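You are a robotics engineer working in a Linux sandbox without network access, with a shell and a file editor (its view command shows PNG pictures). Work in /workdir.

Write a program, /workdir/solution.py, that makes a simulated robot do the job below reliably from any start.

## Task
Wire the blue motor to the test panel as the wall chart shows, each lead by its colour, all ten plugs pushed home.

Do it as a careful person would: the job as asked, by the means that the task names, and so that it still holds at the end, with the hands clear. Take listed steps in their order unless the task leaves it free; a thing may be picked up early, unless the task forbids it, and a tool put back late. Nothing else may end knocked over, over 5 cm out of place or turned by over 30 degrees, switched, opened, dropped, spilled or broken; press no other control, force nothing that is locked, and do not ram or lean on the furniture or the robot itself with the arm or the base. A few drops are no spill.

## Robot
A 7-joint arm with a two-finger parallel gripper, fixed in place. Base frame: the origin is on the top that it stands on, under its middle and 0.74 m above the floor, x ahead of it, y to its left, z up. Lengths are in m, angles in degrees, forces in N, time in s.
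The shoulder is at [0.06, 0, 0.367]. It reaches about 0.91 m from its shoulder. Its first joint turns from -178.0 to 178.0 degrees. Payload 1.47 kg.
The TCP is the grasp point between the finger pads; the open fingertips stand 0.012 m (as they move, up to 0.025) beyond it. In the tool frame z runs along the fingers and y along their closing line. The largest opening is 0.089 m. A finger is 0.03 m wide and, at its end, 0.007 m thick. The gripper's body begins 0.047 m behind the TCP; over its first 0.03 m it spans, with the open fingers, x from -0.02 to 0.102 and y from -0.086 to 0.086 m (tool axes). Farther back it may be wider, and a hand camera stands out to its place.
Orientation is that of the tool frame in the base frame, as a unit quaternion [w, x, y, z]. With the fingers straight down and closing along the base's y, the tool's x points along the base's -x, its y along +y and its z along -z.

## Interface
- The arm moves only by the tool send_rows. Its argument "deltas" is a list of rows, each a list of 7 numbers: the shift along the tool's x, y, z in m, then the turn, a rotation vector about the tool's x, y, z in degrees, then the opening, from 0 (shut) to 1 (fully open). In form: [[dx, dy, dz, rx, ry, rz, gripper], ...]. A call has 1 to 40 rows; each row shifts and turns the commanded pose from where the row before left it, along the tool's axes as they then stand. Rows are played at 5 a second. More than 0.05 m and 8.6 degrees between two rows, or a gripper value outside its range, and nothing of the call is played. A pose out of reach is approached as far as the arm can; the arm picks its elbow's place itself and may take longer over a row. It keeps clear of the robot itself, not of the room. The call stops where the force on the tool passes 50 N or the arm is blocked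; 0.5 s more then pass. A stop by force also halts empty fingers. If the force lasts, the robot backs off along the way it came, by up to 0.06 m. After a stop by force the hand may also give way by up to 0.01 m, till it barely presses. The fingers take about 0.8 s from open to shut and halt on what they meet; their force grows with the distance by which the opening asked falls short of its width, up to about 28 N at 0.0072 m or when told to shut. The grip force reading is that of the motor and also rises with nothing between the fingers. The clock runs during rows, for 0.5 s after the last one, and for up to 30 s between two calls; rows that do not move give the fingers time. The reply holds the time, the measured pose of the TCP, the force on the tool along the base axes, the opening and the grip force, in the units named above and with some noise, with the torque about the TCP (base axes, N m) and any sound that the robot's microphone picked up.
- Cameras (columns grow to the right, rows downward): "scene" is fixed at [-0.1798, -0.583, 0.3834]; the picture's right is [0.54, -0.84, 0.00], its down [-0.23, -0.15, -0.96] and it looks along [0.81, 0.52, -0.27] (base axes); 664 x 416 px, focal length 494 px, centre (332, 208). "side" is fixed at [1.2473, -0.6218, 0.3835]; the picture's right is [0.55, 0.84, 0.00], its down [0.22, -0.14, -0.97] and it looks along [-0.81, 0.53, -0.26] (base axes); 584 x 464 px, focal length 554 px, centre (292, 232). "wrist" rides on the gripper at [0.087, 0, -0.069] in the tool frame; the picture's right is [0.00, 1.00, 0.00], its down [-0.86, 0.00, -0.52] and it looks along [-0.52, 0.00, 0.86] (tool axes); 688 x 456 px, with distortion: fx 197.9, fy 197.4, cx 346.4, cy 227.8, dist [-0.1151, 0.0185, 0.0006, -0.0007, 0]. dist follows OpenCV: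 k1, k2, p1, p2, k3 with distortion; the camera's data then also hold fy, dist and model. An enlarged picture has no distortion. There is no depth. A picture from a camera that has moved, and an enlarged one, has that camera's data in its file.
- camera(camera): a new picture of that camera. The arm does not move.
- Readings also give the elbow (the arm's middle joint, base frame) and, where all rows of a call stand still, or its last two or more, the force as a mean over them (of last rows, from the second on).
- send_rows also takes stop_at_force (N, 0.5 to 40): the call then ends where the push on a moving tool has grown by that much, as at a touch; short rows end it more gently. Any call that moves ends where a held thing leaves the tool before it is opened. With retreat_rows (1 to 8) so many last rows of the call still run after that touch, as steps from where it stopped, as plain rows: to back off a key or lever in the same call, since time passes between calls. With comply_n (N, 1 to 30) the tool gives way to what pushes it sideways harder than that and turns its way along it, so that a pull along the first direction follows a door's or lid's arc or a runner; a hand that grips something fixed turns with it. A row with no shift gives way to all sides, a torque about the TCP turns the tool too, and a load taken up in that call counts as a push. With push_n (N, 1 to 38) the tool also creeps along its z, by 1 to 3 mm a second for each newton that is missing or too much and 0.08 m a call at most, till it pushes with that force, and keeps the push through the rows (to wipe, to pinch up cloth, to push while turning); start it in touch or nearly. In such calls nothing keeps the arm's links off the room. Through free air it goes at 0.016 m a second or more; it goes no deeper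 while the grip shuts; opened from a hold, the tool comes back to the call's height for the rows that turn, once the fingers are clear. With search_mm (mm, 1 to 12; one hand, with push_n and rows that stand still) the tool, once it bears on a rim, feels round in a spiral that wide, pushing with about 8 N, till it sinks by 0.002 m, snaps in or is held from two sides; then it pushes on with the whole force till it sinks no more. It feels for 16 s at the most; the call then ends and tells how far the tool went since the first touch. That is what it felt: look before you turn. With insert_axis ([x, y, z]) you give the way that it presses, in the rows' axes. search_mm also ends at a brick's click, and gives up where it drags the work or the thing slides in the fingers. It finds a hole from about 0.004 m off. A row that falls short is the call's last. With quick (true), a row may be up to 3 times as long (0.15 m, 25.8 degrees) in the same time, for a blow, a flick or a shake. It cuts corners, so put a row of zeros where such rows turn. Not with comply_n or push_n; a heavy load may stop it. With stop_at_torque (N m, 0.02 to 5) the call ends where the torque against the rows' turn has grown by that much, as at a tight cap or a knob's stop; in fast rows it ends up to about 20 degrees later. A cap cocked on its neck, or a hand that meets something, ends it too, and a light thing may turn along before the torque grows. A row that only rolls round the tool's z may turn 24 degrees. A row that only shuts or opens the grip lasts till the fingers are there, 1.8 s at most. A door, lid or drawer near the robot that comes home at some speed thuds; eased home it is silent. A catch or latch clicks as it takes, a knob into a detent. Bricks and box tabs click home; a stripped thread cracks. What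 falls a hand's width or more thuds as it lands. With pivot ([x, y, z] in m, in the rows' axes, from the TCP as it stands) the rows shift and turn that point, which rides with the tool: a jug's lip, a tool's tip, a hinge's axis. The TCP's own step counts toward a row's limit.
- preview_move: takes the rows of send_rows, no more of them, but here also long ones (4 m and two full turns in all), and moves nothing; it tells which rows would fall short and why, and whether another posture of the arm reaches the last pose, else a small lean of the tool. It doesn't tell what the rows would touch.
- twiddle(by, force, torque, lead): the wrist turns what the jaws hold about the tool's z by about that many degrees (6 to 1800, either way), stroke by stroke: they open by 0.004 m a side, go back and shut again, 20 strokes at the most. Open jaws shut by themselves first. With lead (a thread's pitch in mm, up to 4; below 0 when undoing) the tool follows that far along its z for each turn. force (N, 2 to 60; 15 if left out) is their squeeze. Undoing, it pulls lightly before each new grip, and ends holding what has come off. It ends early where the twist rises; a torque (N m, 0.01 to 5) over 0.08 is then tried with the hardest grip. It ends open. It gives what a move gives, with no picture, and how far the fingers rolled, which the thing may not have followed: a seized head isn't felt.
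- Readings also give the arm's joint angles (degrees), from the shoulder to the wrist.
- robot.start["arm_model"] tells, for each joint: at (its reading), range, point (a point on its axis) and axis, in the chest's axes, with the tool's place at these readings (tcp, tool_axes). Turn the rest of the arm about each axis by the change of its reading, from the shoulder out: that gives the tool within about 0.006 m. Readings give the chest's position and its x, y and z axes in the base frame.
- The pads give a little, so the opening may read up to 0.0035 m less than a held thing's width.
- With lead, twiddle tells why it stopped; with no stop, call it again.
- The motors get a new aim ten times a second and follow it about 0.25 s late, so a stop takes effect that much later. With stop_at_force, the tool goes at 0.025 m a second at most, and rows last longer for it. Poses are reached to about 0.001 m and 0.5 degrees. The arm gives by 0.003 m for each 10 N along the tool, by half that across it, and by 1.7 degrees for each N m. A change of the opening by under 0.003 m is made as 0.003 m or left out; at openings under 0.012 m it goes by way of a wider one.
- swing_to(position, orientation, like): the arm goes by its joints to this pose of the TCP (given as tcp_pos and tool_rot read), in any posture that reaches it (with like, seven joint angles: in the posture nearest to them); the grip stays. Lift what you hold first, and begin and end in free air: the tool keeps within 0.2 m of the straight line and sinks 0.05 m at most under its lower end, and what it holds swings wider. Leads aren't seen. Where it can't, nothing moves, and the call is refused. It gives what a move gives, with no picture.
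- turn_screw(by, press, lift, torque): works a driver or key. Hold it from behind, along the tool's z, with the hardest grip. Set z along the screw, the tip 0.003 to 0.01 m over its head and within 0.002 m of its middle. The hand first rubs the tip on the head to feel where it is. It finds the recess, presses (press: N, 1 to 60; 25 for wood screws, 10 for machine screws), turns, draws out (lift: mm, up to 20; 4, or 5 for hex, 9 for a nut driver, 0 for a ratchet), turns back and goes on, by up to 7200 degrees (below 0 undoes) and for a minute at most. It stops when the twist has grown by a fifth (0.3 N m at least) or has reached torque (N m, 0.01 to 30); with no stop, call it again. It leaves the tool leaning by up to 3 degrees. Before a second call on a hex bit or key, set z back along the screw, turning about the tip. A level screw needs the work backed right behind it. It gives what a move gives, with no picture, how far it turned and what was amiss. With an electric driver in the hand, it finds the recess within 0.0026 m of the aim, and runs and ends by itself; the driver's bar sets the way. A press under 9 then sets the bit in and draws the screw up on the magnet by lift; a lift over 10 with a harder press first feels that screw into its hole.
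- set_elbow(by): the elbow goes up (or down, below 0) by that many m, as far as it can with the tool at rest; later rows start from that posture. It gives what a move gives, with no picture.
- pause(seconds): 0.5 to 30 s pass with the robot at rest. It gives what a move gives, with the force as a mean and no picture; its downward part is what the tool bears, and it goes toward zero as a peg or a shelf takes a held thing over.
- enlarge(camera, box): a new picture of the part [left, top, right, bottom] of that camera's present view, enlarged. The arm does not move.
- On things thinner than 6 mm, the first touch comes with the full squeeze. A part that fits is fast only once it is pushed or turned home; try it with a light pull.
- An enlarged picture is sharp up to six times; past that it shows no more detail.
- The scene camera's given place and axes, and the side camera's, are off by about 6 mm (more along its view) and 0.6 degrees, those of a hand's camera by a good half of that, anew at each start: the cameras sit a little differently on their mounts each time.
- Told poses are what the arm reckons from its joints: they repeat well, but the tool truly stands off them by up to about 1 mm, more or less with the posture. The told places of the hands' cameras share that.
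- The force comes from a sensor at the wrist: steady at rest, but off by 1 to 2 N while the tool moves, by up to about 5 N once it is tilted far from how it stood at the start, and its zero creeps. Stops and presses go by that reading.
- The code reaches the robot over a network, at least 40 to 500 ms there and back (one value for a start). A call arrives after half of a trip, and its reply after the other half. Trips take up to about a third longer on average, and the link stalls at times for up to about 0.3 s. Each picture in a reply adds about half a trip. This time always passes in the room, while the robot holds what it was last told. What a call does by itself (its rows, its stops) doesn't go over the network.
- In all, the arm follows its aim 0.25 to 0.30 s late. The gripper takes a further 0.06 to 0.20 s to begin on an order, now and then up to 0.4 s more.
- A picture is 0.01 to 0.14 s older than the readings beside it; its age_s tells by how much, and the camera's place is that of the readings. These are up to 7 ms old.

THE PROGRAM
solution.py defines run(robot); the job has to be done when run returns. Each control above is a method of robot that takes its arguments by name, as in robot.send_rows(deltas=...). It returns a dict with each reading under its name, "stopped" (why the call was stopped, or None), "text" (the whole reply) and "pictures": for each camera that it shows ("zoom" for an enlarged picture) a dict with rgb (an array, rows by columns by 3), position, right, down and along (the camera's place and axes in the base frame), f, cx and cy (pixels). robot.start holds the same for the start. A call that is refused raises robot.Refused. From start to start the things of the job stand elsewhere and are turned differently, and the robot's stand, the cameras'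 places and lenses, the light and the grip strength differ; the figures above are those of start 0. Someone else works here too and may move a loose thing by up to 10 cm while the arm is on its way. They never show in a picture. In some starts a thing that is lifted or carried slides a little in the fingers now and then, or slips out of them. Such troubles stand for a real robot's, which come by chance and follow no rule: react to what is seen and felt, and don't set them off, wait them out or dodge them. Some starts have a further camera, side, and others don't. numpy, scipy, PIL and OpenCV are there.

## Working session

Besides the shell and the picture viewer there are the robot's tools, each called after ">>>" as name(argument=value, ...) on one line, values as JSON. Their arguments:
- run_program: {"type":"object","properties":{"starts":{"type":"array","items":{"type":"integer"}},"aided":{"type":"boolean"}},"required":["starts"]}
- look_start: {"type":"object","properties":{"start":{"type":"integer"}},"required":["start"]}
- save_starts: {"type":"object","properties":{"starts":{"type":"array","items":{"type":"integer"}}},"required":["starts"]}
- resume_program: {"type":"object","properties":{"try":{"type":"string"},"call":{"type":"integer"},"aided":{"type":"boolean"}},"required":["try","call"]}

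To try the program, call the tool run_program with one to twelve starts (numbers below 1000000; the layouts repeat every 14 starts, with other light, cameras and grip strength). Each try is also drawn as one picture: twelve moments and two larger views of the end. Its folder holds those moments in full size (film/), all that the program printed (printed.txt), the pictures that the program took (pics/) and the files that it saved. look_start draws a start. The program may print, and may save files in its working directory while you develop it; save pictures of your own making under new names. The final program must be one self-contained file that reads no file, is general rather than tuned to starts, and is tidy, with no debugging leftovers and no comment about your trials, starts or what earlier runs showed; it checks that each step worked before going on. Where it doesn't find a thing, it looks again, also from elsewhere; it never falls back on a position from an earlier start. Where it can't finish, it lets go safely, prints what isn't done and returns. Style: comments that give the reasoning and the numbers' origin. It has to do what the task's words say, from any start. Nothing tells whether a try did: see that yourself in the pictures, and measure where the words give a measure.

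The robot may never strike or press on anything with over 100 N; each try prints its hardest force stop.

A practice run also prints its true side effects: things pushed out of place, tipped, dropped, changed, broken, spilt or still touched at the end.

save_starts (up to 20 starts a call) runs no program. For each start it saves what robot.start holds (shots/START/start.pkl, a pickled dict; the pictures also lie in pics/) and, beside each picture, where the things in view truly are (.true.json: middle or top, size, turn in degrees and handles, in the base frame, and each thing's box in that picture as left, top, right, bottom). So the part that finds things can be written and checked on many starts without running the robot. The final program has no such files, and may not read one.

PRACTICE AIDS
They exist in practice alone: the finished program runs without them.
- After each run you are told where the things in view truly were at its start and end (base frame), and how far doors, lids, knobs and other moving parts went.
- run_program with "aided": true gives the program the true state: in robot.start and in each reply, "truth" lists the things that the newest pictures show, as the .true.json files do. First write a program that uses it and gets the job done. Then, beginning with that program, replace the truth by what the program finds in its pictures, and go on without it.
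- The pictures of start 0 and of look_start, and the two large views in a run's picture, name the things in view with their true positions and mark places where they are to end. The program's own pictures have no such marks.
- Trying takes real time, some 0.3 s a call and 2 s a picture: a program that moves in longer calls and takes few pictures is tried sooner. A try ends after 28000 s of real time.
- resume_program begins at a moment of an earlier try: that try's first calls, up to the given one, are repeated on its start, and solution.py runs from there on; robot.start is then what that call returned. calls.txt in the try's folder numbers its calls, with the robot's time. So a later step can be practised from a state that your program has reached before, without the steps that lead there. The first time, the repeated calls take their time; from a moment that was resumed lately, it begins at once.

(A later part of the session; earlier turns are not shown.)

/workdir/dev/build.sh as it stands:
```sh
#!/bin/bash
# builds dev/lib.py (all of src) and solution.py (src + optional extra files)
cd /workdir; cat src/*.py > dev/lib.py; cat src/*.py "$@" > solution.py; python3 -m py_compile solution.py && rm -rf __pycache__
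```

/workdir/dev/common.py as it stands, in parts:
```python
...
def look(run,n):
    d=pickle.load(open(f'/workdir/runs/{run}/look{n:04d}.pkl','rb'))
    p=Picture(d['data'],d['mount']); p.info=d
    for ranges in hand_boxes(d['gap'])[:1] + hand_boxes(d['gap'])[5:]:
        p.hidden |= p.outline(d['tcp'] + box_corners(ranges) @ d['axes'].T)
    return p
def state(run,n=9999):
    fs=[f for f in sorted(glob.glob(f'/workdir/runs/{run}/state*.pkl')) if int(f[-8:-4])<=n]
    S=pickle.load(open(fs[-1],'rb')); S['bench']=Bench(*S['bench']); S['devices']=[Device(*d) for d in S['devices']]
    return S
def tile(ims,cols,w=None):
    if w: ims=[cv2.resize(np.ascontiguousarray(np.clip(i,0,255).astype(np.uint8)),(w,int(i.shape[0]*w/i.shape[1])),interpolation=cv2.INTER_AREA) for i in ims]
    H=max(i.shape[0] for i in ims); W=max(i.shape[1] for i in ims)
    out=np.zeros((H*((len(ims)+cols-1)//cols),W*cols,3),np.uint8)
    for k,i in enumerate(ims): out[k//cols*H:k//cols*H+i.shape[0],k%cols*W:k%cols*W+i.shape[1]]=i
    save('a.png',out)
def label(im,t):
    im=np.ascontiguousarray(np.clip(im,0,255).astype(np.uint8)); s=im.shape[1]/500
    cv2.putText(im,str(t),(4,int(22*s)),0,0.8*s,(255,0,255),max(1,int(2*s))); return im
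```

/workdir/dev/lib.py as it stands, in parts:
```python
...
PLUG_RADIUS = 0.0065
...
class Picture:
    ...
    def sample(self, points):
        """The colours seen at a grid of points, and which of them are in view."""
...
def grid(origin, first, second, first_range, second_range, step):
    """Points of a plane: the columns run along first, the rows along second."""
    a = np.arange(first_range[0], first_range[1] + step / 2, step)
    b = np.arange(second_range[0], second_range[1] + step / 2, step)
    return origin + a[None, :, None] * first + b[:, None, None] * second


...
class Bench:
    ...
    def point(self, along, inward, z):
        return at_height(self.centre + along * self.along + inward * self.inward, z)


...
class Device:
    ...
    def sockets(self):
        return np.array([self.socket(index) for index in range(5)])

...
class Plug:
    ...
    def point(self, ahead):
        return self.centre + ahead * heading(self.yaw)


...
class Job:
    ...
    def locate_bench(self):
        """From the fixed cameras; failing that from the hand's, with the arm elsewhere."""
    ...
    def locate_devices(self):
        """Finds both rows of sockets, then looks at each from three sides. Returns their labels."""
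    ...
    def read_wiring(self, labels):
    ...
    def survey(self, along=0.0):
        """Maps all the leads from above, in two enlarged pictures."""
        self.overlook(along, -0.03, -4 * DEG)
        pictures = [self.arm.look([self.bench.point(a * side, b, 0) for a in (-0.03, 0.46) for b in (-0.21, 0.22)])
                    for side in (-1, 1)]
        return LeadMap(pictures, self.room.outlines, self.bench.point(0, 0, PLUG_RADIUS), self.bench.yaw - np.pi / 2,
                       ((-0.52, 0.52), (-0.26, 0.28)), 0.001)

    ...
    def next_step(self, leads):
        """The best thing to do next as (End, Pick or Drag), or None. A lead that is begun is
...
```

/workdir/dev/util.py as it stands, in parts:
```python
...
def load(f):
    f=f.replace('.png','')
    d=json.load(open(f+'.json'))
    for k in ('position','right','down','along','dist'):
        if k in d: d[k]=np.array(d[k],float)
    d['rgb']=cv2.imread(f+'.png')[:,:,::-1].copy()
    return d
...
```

View /workdir/v/a.png

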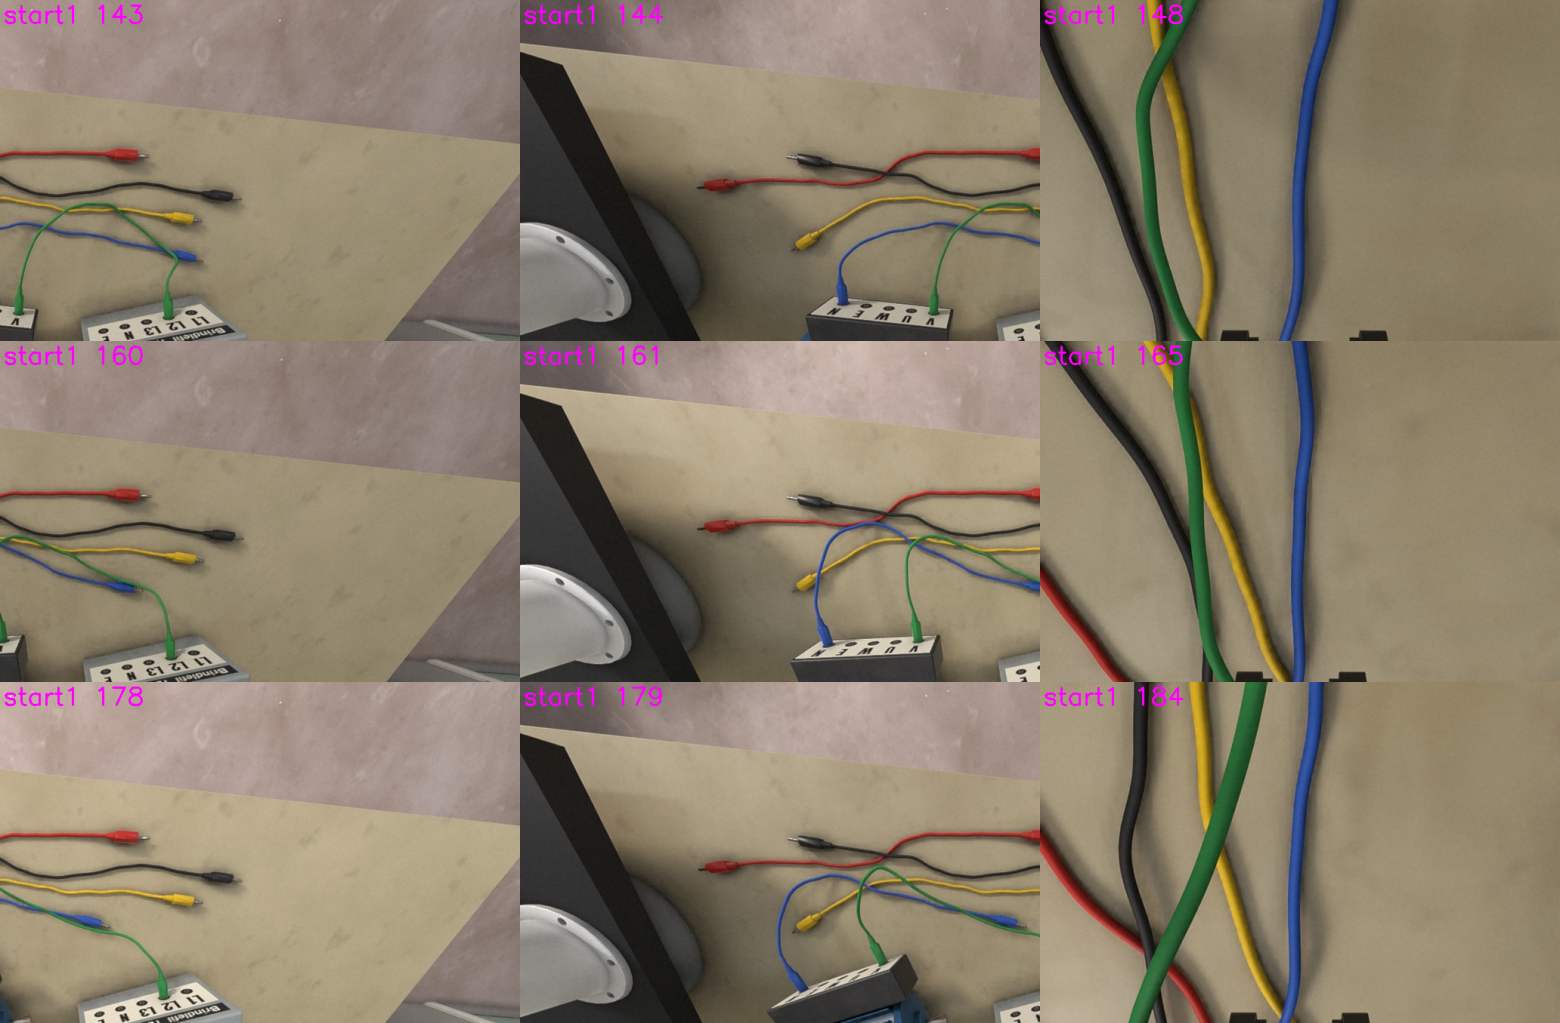

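```bash
cd /workdir && cat > dev/truth.py <<'E'
import sys,pickle,glob
# truth.py run word : changes of the true pose of things whose name has word
run,word=sys.argv[1:3]; last={}
for f in sorted(glob.glob(f'/workdir/runs/{run}/look*.pkl')):
    d=pickle.load(open(f,'rb'))
    for t in d['truth'] or []:
        if word in t['name']:
            v=str({k:v for k,v in t.items() if k not in('name','box','boxes','size')})
            if last.get(t['name'])!=v: print(f[-8:-4],t['name'],v[:200])
            last[t['name']]=v
E
python3 - <<'E'
import pickle
d=pickle.load(open('/workdir/runs/011_start1/look0144.pkl','rb'))
print(d['truth'][:2] if isinstance(d['truth'],list) else d['truth'])
E
```

```text
[{'name': 'red test lead', 'centre': [0.42, 0.154, 0.003], 'corners': [[0.619, 0.189, 0.006], [0.22, 0.12, 0.006], [0.22, 0.12, 0.006], [0.619, 0.189, 0.006]], 'top_z': 0.006}, {'name': 'red plug', 'centre': [0.647, 0.19, 0.006], 'size': [0.013, 0.013, 0.06], 'yaw': -101.0, 'tilt': 90, 'foot_top_z': [0.0, 0.013]}]
```

```bash
cd /workdir && python3 dev/truth.py 011_start1 motor; python3 dev/truth.py 011_start1 panel; for s in 0 2 3; do echo $s; python3 dev/truth.py 011_start$s motor; python3 dev/truth.py 011_start$s panel; done; cat runs/011_start1/printed.txt | tail -5
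```

```text
0002 rewound blue motor {'centre': [0.44, -0.118, 0.07], 'yaw': 178.0, 'tilt': 0, 'foot_top_z': [0.0, 0.14]}
0165 rewound blue motor {'centre': [0.43, -0.109, 0.07], 'yaw': -172.0, 'tilt': 0, 'foot_top_z': [0.0, 0.14]}
0184 rewound blue motor {'centre': [0.409, -0.096, 0.07], 'yaw': -157.0, 'tilt': 0, 'foot_top_z': [0.0, 0.14]}
0212 rewound blue motor {'centre': [0.399, -0.094, 0.07], 'yaw': -150.0, 'tilt': 0, 'foot_top_z': [0.0, 0.14]}
0004 grey test panel {'centre': [0.734, -0.102, 0.07], 'yaw': -161.0, 'tilt': 0, 'foot_top_z': [0.0, 0.14]}
0178 grey test panel {'centre': [0.73, -0.1, 0.07], 'yaw': -158.0, 'tilt': 0, 'foot_top_z': [0.0, 0.14]}
0
0002 rewound blue motor {'centre': [0.632, 0.069, 0.07], 'yaw': -27.0, 'tilt': 0, 'foot_top_z': [0.0, 0.14]}
0010 grey test panel {'centre': [0.35, 0.065, 0.07], 'yaw': -2.0, 'tilt': 0, 'foot_top_z': [0.0, 0.14]}
2
0002 rewound blue motor {'centre': [0.559, -0.304, 0.07], 'yaw': -42.0, 'tilt': 0, 'foot_top_z': [0.0, 0.14]}
0004 grey test panel {'centre': [0.32, -0.156, 0.07], 'yaw': -37.0, 'tilt': 0, 'foot_top_z': [0.0, 0.14]}
0673 grey test panel {'centre': [0.328, -0.151, 0.07], 'yaw': -32.0, 'tilt': 0, 'foot_top_z': [0.0, 0.14]}
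3
0002 rewound blue motor {'centre': [0.668, 0.126, 0.07], 'yaw': 7.0, 'tilt': 0, 'foot_top_z': [0.0, 0.14]}
0004 grey test panel {'centre': [0.402, 0.119, 0.07], 'yaw': 8.0, 'tilt': 0, 'foot_top_z': [0.0, 0.14]}
```

```bash
cd /workdir && for s in 0 1 2 3; do ls -l --time-style=full-iso runs/011_start$s/look0002.pkl runs/011_start$s/film.png runs/011_start$s/trace.txt | awk '{print $7,$9}'; done; sed -n 680,712p runs/011_start2/trace.txt | cut -c1-260 | tail -14; du -sh runs; df -h . | tail -1
```

```text
00:00:00.000000000 runs/011_start0/film.png
08:57:58.812274577 runs/011_start0/look0002.pkl
09:20:49.278657750 runs/011_start0/trace.txt
00:00:00.000000000 runs/011_start1/film.png
08:57:57.911965683 runs/011_start1/look0002.pkl
09:14:27.522034514 runs/011_start1/trace.txt
00:00:00.000000000 runs/011_start2/film.png
08:57:57.878841119 runs/011_start2/look0002.pkl
09:24:50.386060786 runs/011_start2/trace.txt
00:00:00.000000000 runs/011_start3/film.png
08:57:58.737997574 runs/011_start3/look0002.pkl
09:18:05.062043690 runs/011_start3/trace.txt
700 send_rows {} 2 t 933.3 [0.4968, -0.425, 0.0797] F [-2.5, -2.1, 0.7] gap 0.0088 J [-40.0, 46.4, -4.1, 92.1, 0.4, 41.6, 90.4]   []
701 send_rows {} 2 t 934.3 [0.4968, -0.4249, 0.0798] F [-3.6, -5.0, 0.5] gap 0.0088 J [-39.8, 46.4, -4.3, 92.2, 0.3, 41.5, 90.7]   []
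702 send_rows {} 2 t 935.3 [0.4968, -0.4249, 0.0798] F [-5.4, -5.9, 0.8] gap 0.0088 J [-39.6, 46.4, -4.5, 92.1, 0.3, 41.6, 90.9]   []
703 send_rows {} 2 t 936.4 [0.4968, -0.4248, 0.0799] F [-6.5, -8.4, 0.4] gap 0.0088 J [-39.4, 46.4, -4.7, 92.2, 0.2, 41.6, 91.2]   []
704 send_rows {} 2 t 937.3 [0.4968, -0.4247, 0.0799] F [-8.3, -9.5, 0.6] gap 0.0088 J [-39.2, 46.5, -4.8, 92.1, 0.2, 41.6, 91.4]   []
705 send_rows {} 2 t 938.3 [0.4968, -0.4247, 0.0799] F [-10.1, -10.6, 0.8] gap 0.0088 J [-39.1, 46.5, -5.0, 92.1, 0.1, 41.7, 91.6]   []
706 send_rows {} 2 t 939.3 [0.4968, -0.4246, 0.08] F [-11.4, -13.2, 0.5] gap 0.0088 J [-38.8, 46.5, -5.2, 92.1, 0.0, 41.7, 91.9]   []
707 send_rows {} 1 t 940.1 [0.4969, -0.4251, 0.0796] F [-1.2, 0.3, 1.1] gap 0.0088 J [-39.9, 46.5, -4.3, 92.0, 0.7, 41.7, 90.1]   []
708 send_rows {} 1 t 941.1 [0.4972, -0.4262, 0.0806] F [0.2, -0.3, 0.4] gap 0.02 J [-40.0, 46.5, -4.3, 91.7, 0.7, 41.9, 90.0]   []
709 send_rows {'stop_at_force': 8} 1 t 942.7 [0.4964, -0.4254, 0.1051] F [0.5, -0.4, 0.3] gap 0.02 J [-39.7, 43.5, -4.6, 92.4, 0.8, 44.2, 89.9]   []
710 send_rows {} 4 t 944.2 [0.4971, -0.4258, 0.2404] F [0.8, -0.3, 0.6] gap 0.02 J [-38.4, 31.8, -6.4, 88.0, 0.8, 60.4, 89.2]   []
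711 swing_to {'position': [0.5516584598949765, -0.31240111578416435, 0.231599991600042], 'orientation': [np.float64(0.0), np.float64(-0.41071512874519156), np.float64(0.9117637210482882), np.float64(0.0)], 'like': [-32.41285096135812, 26.74618908668883, -0.0, 
712 enlarge {'camera': 'wrist', 'box': [252, 37, 445, 136]} 0 t None None F None gap None J None   []
713 swing_to {'position': [0.3339546976150308, -0.360731745426384, 0.3257466280705168], 'orientation': [np.float64(-0.03135738788452188), np.float64(-0.4386949653554515), np.float64(0.8979581017517975), np.float64(-0.01531956576236798)], 'like': [-51.002801392
1.3G	runs
/dev/vda        252G  2.9G   79G   4% /
```

```bash
cd /workdir && cat > dev/maps.py <<'E'
from common import *
# maps.py cols width run:n,n  -> plain survey orthophotos (wall at the top)
ims=[]
for a in sys.argv[3:]:
    run,ns=a.split(':')
    for n in ns.split(','):
        S=state(run,int(n)); b=S['bench']
        pts=grid(b.point(0,0,PLUG_RADIUS),b.along,-b.inward,(-0.46,0.46),(-0.22,0.24),0.001)
        im=np.zeros(pts.shape)
        for k in (S['n']-1,S['n']):
            p=look(run,k); c,s=p.sample(pts); im[s]=c[s]
        ims.append(label(im,f"{run[4:]} {S['n']}"))
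tile(ims,int(sys.argv[1]),int(sys.argv[2]))
E
python3 dev/maps.py 3 620 011_start0:27,76,123,154,188,238,281,314,345,401,432,466
```

```text
(no output)
```

View /workdir/v/a.png

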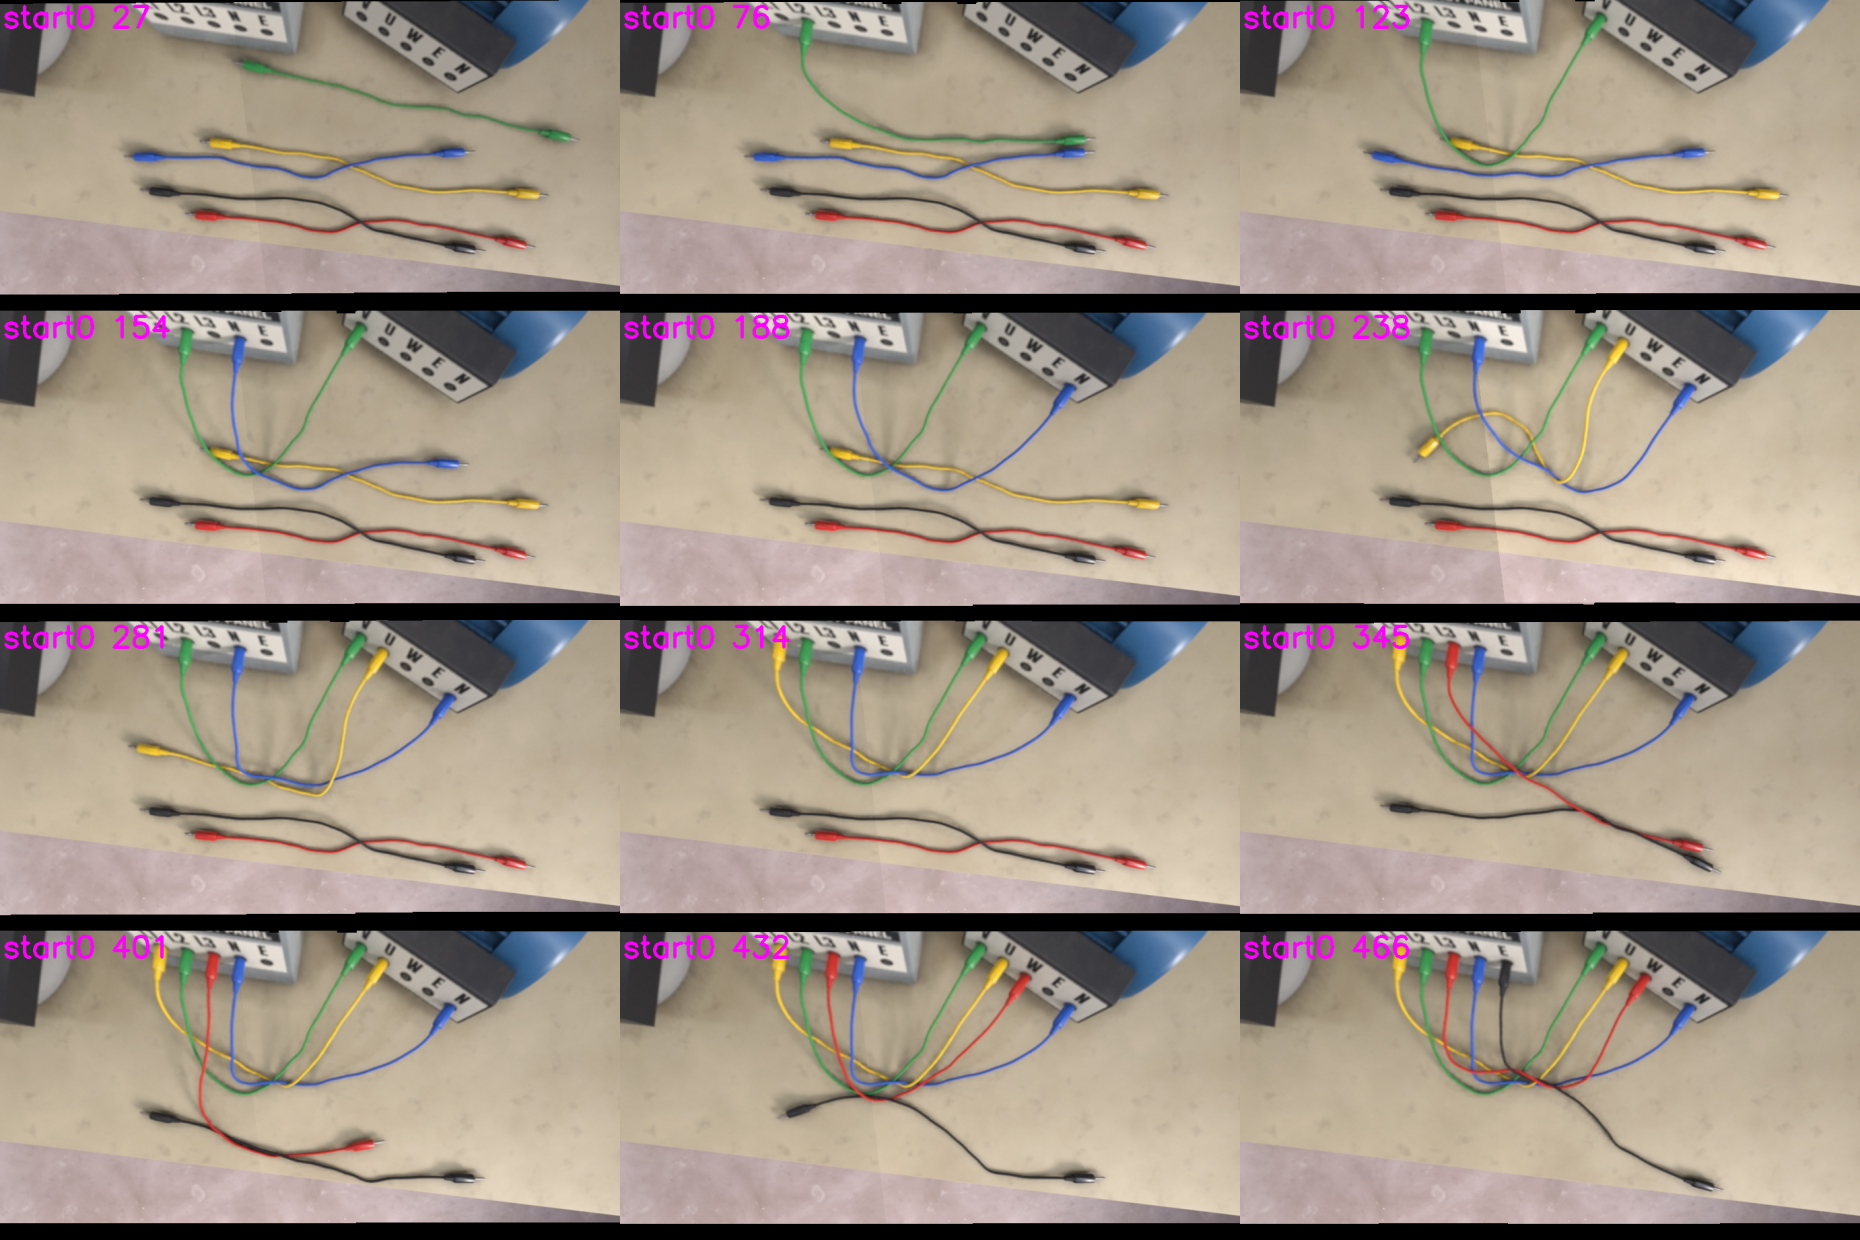

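```bash
cd /workdir && python3 dev/maps.py 3 620 011_start2:19,53,125,207,291,393,412,458,512,547 011_start3:19,43,77,147,196,292,362,409
```

```text
(no output)
```

View /workdir/v/a.png

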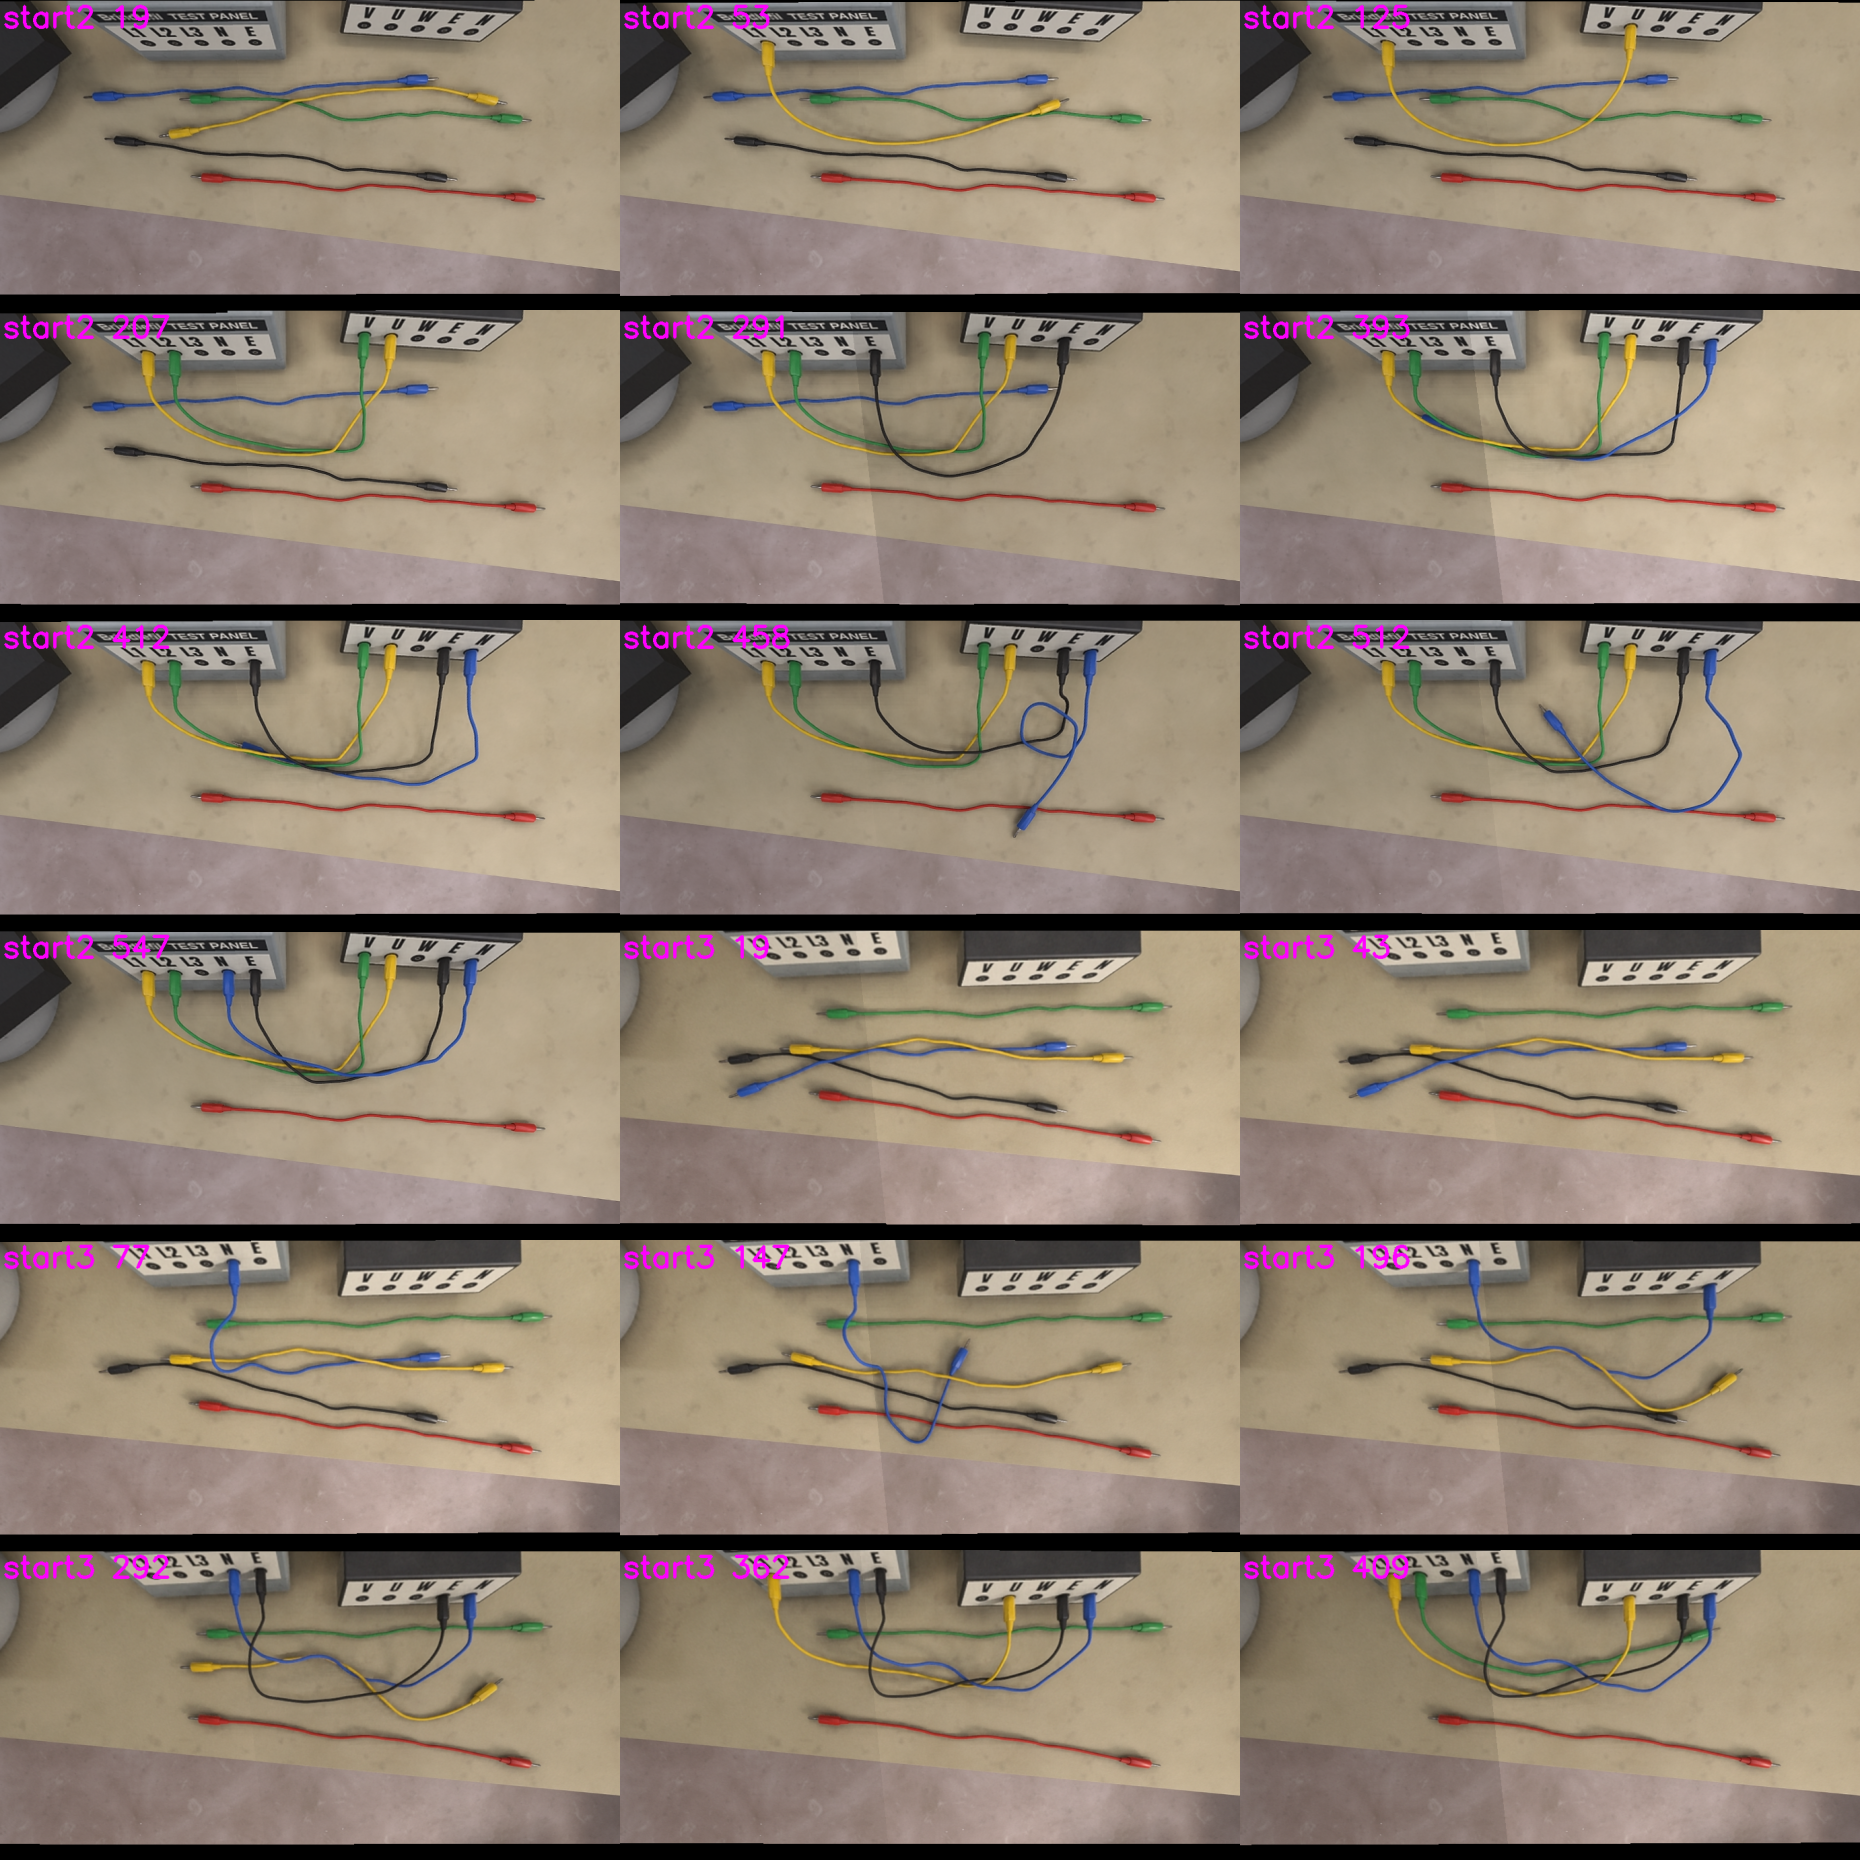

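```bash
cd /workdir
sed -n 20,37p runs/011_start3/trace.txt | cut -c1-330
cat > solution.py <<'E'
import numpy as np
from scipy.spatial.transform import Rotation
def run(robot):
    r=robot.start
    w,x,y,z=r['tool_rot']; A=Rotation.from_quat([x,y,z,w]).as_matrix()
    g=0.0
    def mv(d,**k):
        return robot.send_rows(deltas=[[*map(float,np.array(d)@A),0,0,0,g]],**k)
    mv([0,0,0.016]); mv([-0.03,0,0]); mv([-0.03,0,0])
    for i in range(14):
        r=mv([-0.005,0,0])
        t=robot.camera(camera='scene').get('truth') or []
        print(r['tcp_pos'],r['force'],[(m['centre'],m['yaw']) for m in t if 'motor' in m['name']])
        if np.linalg.norm(r['force'])>25: break
E
```

```text
20 send_rows {} 1 t 23.0 [0.5538, -0.045, 0.3255] F [-0.2, 0.0, 0.2] gap 0.0179 J [-4.1, 4.5, 0.5, 112.0, -4.5, 62.7, 83.5]   []
21 swing_to {'position': [0.4616695354072337, -0.008353748074473304, 0.24], 'orientation': [np.float64(0.0), np.float64(0.998229049919364), np.float64(0.05948751042936468), np.float64(-0.0)], 'like': [-1.1457027364661205, -5.87160055513336, 0.0, 138.88327026210624, 0.013801235142347117, 46.98305958039947, -8.052187420861687]} 0 
22 send_rows {} 4 t 27.2 [0.4615, -0.0089, 0.1057] F [0.0, -0.1, 0.3] gap 0.0179 J [-2.2, 14.0, 0.9, 143.1, -0.8, 23.0, -7.4]   []
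23 enlarge {'camera': 'wrist', 'box': [284, 145, 399, 256]} 0 t None None F None gap None J None   []
24 send_rows {} 2 t 28.5 [0.4616, -0.0097, 0.052] F [-0.1, -4.0, 1.3] gap 0.0175 J [-2.7, 24.2, 1.0, 141.7, -0.8, 14.1, -7.7]   []
25 send_rows {'stop_at_force': 4} 1 t 30.1 [0.462, -0.0096, 0.0368] F [1.1, -1.8, -1.3] gap 0.0175 J [-2.7, 27.3, 1.0, 141.0, -1.1, 11.9, -7.5] STOP stopped in row 1: the force on the tool changed by as much as was asked; the commanded pose now lies on the row's line, as far along as the tool got []
26 send_rows {} 1 t 31.5 [0.4616, -0.011, 0.0366] F [1.4, -6.2, -2.1] gap 0.0203 J [-2.7, 27.3, 0.8, 141.2, -1.0, 11.5, -7.4]   []
27 send_rows {'stop_at_force': 8} 1 t 33.2 [0.4608, -0.0113, 0.061] F [1.4, -6.2, -2.3] gap 0.0199 J [-2.7, 22.4, 0.8, 142.5, -0.9, 14.9, -7.5]   []
28 send_rows {} 5 t 34.9 [0.4608, -0.0073, 0.2407] F [0.6, 0.0, -0.1] gap 0.0211 J [-2.3, -6.2, 1.3, 139.2, -0.2, 46.8, -7.8]   []
29 swing_to {'position': [0.5542842488317449, -0.04456325527515108, 0.32553321114372874], 'orientation': [np.float64(0.023547695586200866), np.float64(0.7376161355347126), np.float64(-0.6743177750354418), np.float64(0.025758123042401455)], 'like': [-3.4442720135168994, 4.742638635075895, -0.0, 111.76361395820821, -4.440228703942
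30 enlarge {'camera': 'wrist', 'box': [324, 16, 621, 245]} 0 t None None F None gap None J None   []
31 enlarge {'camera': 'wrist', 'box': [60, 16, 362, 245]} 0 t None None F None gap None J None   []
32 send_rows {} 1 t 41.5 [0.554, -0.0449, 0.3256] F [-0.1, 0.4, -0.3] gap 0.0183 J [-4.3, 4.8, 0.8, 111.7, -4.4, 63.1, 83.3]   []
33 swing_to {'position': [0.4913875414080869, -0.00464974664666643, 0.24], 'orientation': [np.float64(0.0), np.float64(0.998481773537315), np.float64(0.05508310007414105), np.float64(-0.0)], 'like': [-0.5728395303145658, -0.49611682654915973, 0.0, 132.86924515362355, 0.014102792955620577, 47.62212721338234, -6.974044752462161]} 
34 send_rows {} 4 t 45.6 [0.4907, -0.0048, 0.1063] F [-0.3, 0.1, 0.1] gap 0.0183 J [-1.1, 17.7, 0.4, 137.0, 0.0, 25.4, -7.3]   []
35 enlarge {'camera': 'wrist', 'box': [286, 144, 400, 255]} 0 t None None F None gap None J None   []
36 send_rows {} 2 t 46.8 [0.4918, -0.0057, 0.0519] F [0.8, -3.4, 2.2] gap 0.0179 J [-1.8, 27.3, 0.9, 135.6, 0.4, 17.2, -7.9]   []
37 send_rows {'stop_at_force': 4} 1 t 48.0 [0.4912, -0.006, 0.0492] F [0.2, -2.7, 0.9] gap 0.0179 J [-1.8, 27.8, 0.9, 135.6, 0.3, 16.7, -7.8] STOP stopped in row 1: the force on the tool changed by as much as was asked; the commanded pose now lies on the row's line, as far along as the tool got []
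```

>>> resume_program(try="011_start1", call=153, aided=true)

```text
start 1: the program ran to its end; ended at 214 s after 31 calls; force stops 0; side effects: hk blue lead is still touched; hk green lead is still touched; picture: runs/012_start1/film.png
truly, at the start (base frame, m): red test lead middle [0.42, 0.154, 0.003]; red plug middle [0.647, 0.19, 0.006], turned -101.0 degrees; red plug middle [0.193, 0.115, 0.006], turned 98.0 degrees; black test lead middle [0.562, 0.147, 0.004]; black plug middle [0.793, 0.153, 0.006], turned 76.0 degrees; black plug middle [0.33, 0.157, 0.007], turned -166.0 degrees; yellow test lead middle [0.515, 0.111, 0.003]; yellow plug middle [0.746, 0.119, 0.006], turned 61.0 degrees; yellow plug middle [0.3, 0.045, 0.006], turned 104.0 degrees; blue test lead middle [0.652, 0.064, 0.003]; blue plug middle [0.885, 0.053, 0.006], turned -4.0 degrees; blue plug middle [0.42, 0.075, 0.006], turned 57.0 degrees; green test lead middle [0.425, 0.009, 0.003]; green plug middle [0.655, 0.047, 0.006], turned 42.0 degrees; green plug middle [0.195, -0.03, 0.006], turned 79.0 degrees; rewound blue motor middle [0.44, -0.118, 0.07], turned 178.0 degrees
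truly, at the end (base frame, m): red test lead middle [0.42, 0.154, 0.003]; red plug middle [0.647, 0.19, 0.006], turned -101.0 degrees; red plug middle [0.193, 0.115, 0.006], turned 98.0 degrees; black test lead middle [0.561, 0.148, 0.004]; black plug middle [0.792, 0.153, 0.007], turned 87.0 degrees; black plug middle [0.33, 0.157, 0.007], turned 177.0 degrees; yellow test lead middle [0.515, 0.111, 0.003]; yellow plug middle [0.746, 0.119, 0.007], turned 86.0 degrees; yellow plug middle [0.3, 0.045, 0.007], turned 123.0 degrees; blue test lead middle [0.444, 0.083, 0.023]; blue plug middle [0.645, 0.069, 0.007], turned -96.0 degrees; blue plug middle [0.375, -0.017, 0.062], turned 88.0 degrees; green test lead middle [0.568, 0.067, 0.05]; green plug middle [0.738, -0.009, 0.062], turned -157.0 degrees; green plug middle [0.51, -0.021, 0.062], turned -180.0 degrees; rewound blue motor middle [0.44, -0.118, 0.07], turned 178.0 degrees
[0.53, 0.0844, 0.0443] [0.7, -0.1, 0.0] [([0.44, -0.118, 0.07], 178.0)]
[0.5248, 0.0846, 0.044] [0.7, -0.8, 0.1] [([0.44, -0.118, 0.07], 178.0)]
[0.5198, 0.0844, 0.0442] [0.4, -0.8, 0.0] [([0.44, -0.118, 0.07], 178.0)]
[0.5147, 0.0839, 0.0441] [0.8, -1.3, 0.2] [([0.44, -0.118, 0.07], 178.0)]
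[0.5103, 0.0842, 0.0443] [1.2, -1.3, 0.2] [([0.44, -0.118, 0.07], 178.0)]
[0.5052, 0.0841, 0.0442] [1.8, -2.8, 0.6] [([0.44, -0.118, 0.07], 178.0)]
[0.501, 0.0838, 0.0446] [2.2, -3.0, 0.4] [([0.44, -0.118, 0.07], 178.0)]
[0.4954, 0.0837, 0.0437] [2.1, -2.6, 0.2] [([0.44, -0.118, 0.07], 178.0)]
[0.4909, 0.0832, 0.0444] [3.0, -3.9, 0.4] [([0.44, -0.118, 0.07], 178.0)]
[0.4874, 0.0824, 0.0451] [4.5, -4.9, 0.8] [([0.44, -0.118, 0.07], 178.0)]
[0.4821, 0.0829, 0.0452] [4.1, -4.5, 0.7] [([0.44, -0.118, 0.07], 178.0)]
[0.4784, 0.0823, 0.0461] [5.9, -6.4, 0.8] [([0.44, -0.118, 0.07], 178.0)]
[0.4752, 0.0812, 0.046] [8.0, -8.0, 1.0] [([0.44, -0.118, 0.07], 178.0)]
[0.4698, 0.0813, 0.0465] [7.7, -7.2, 0.9] [([0.44, -0.118, 0.07], 178.0)]
```

```bash
cd /workdir
cat > dev/e_survey.py <<'E'

def run(robot):
    job = Job(robot)
    job.locate_bench()
    job.read_wiring(job.locate_devices())
    job.next_step(job.survey())
E
dev/build.sh dev/debug.py dev/e_survey.py
```

```text
(no output)
```

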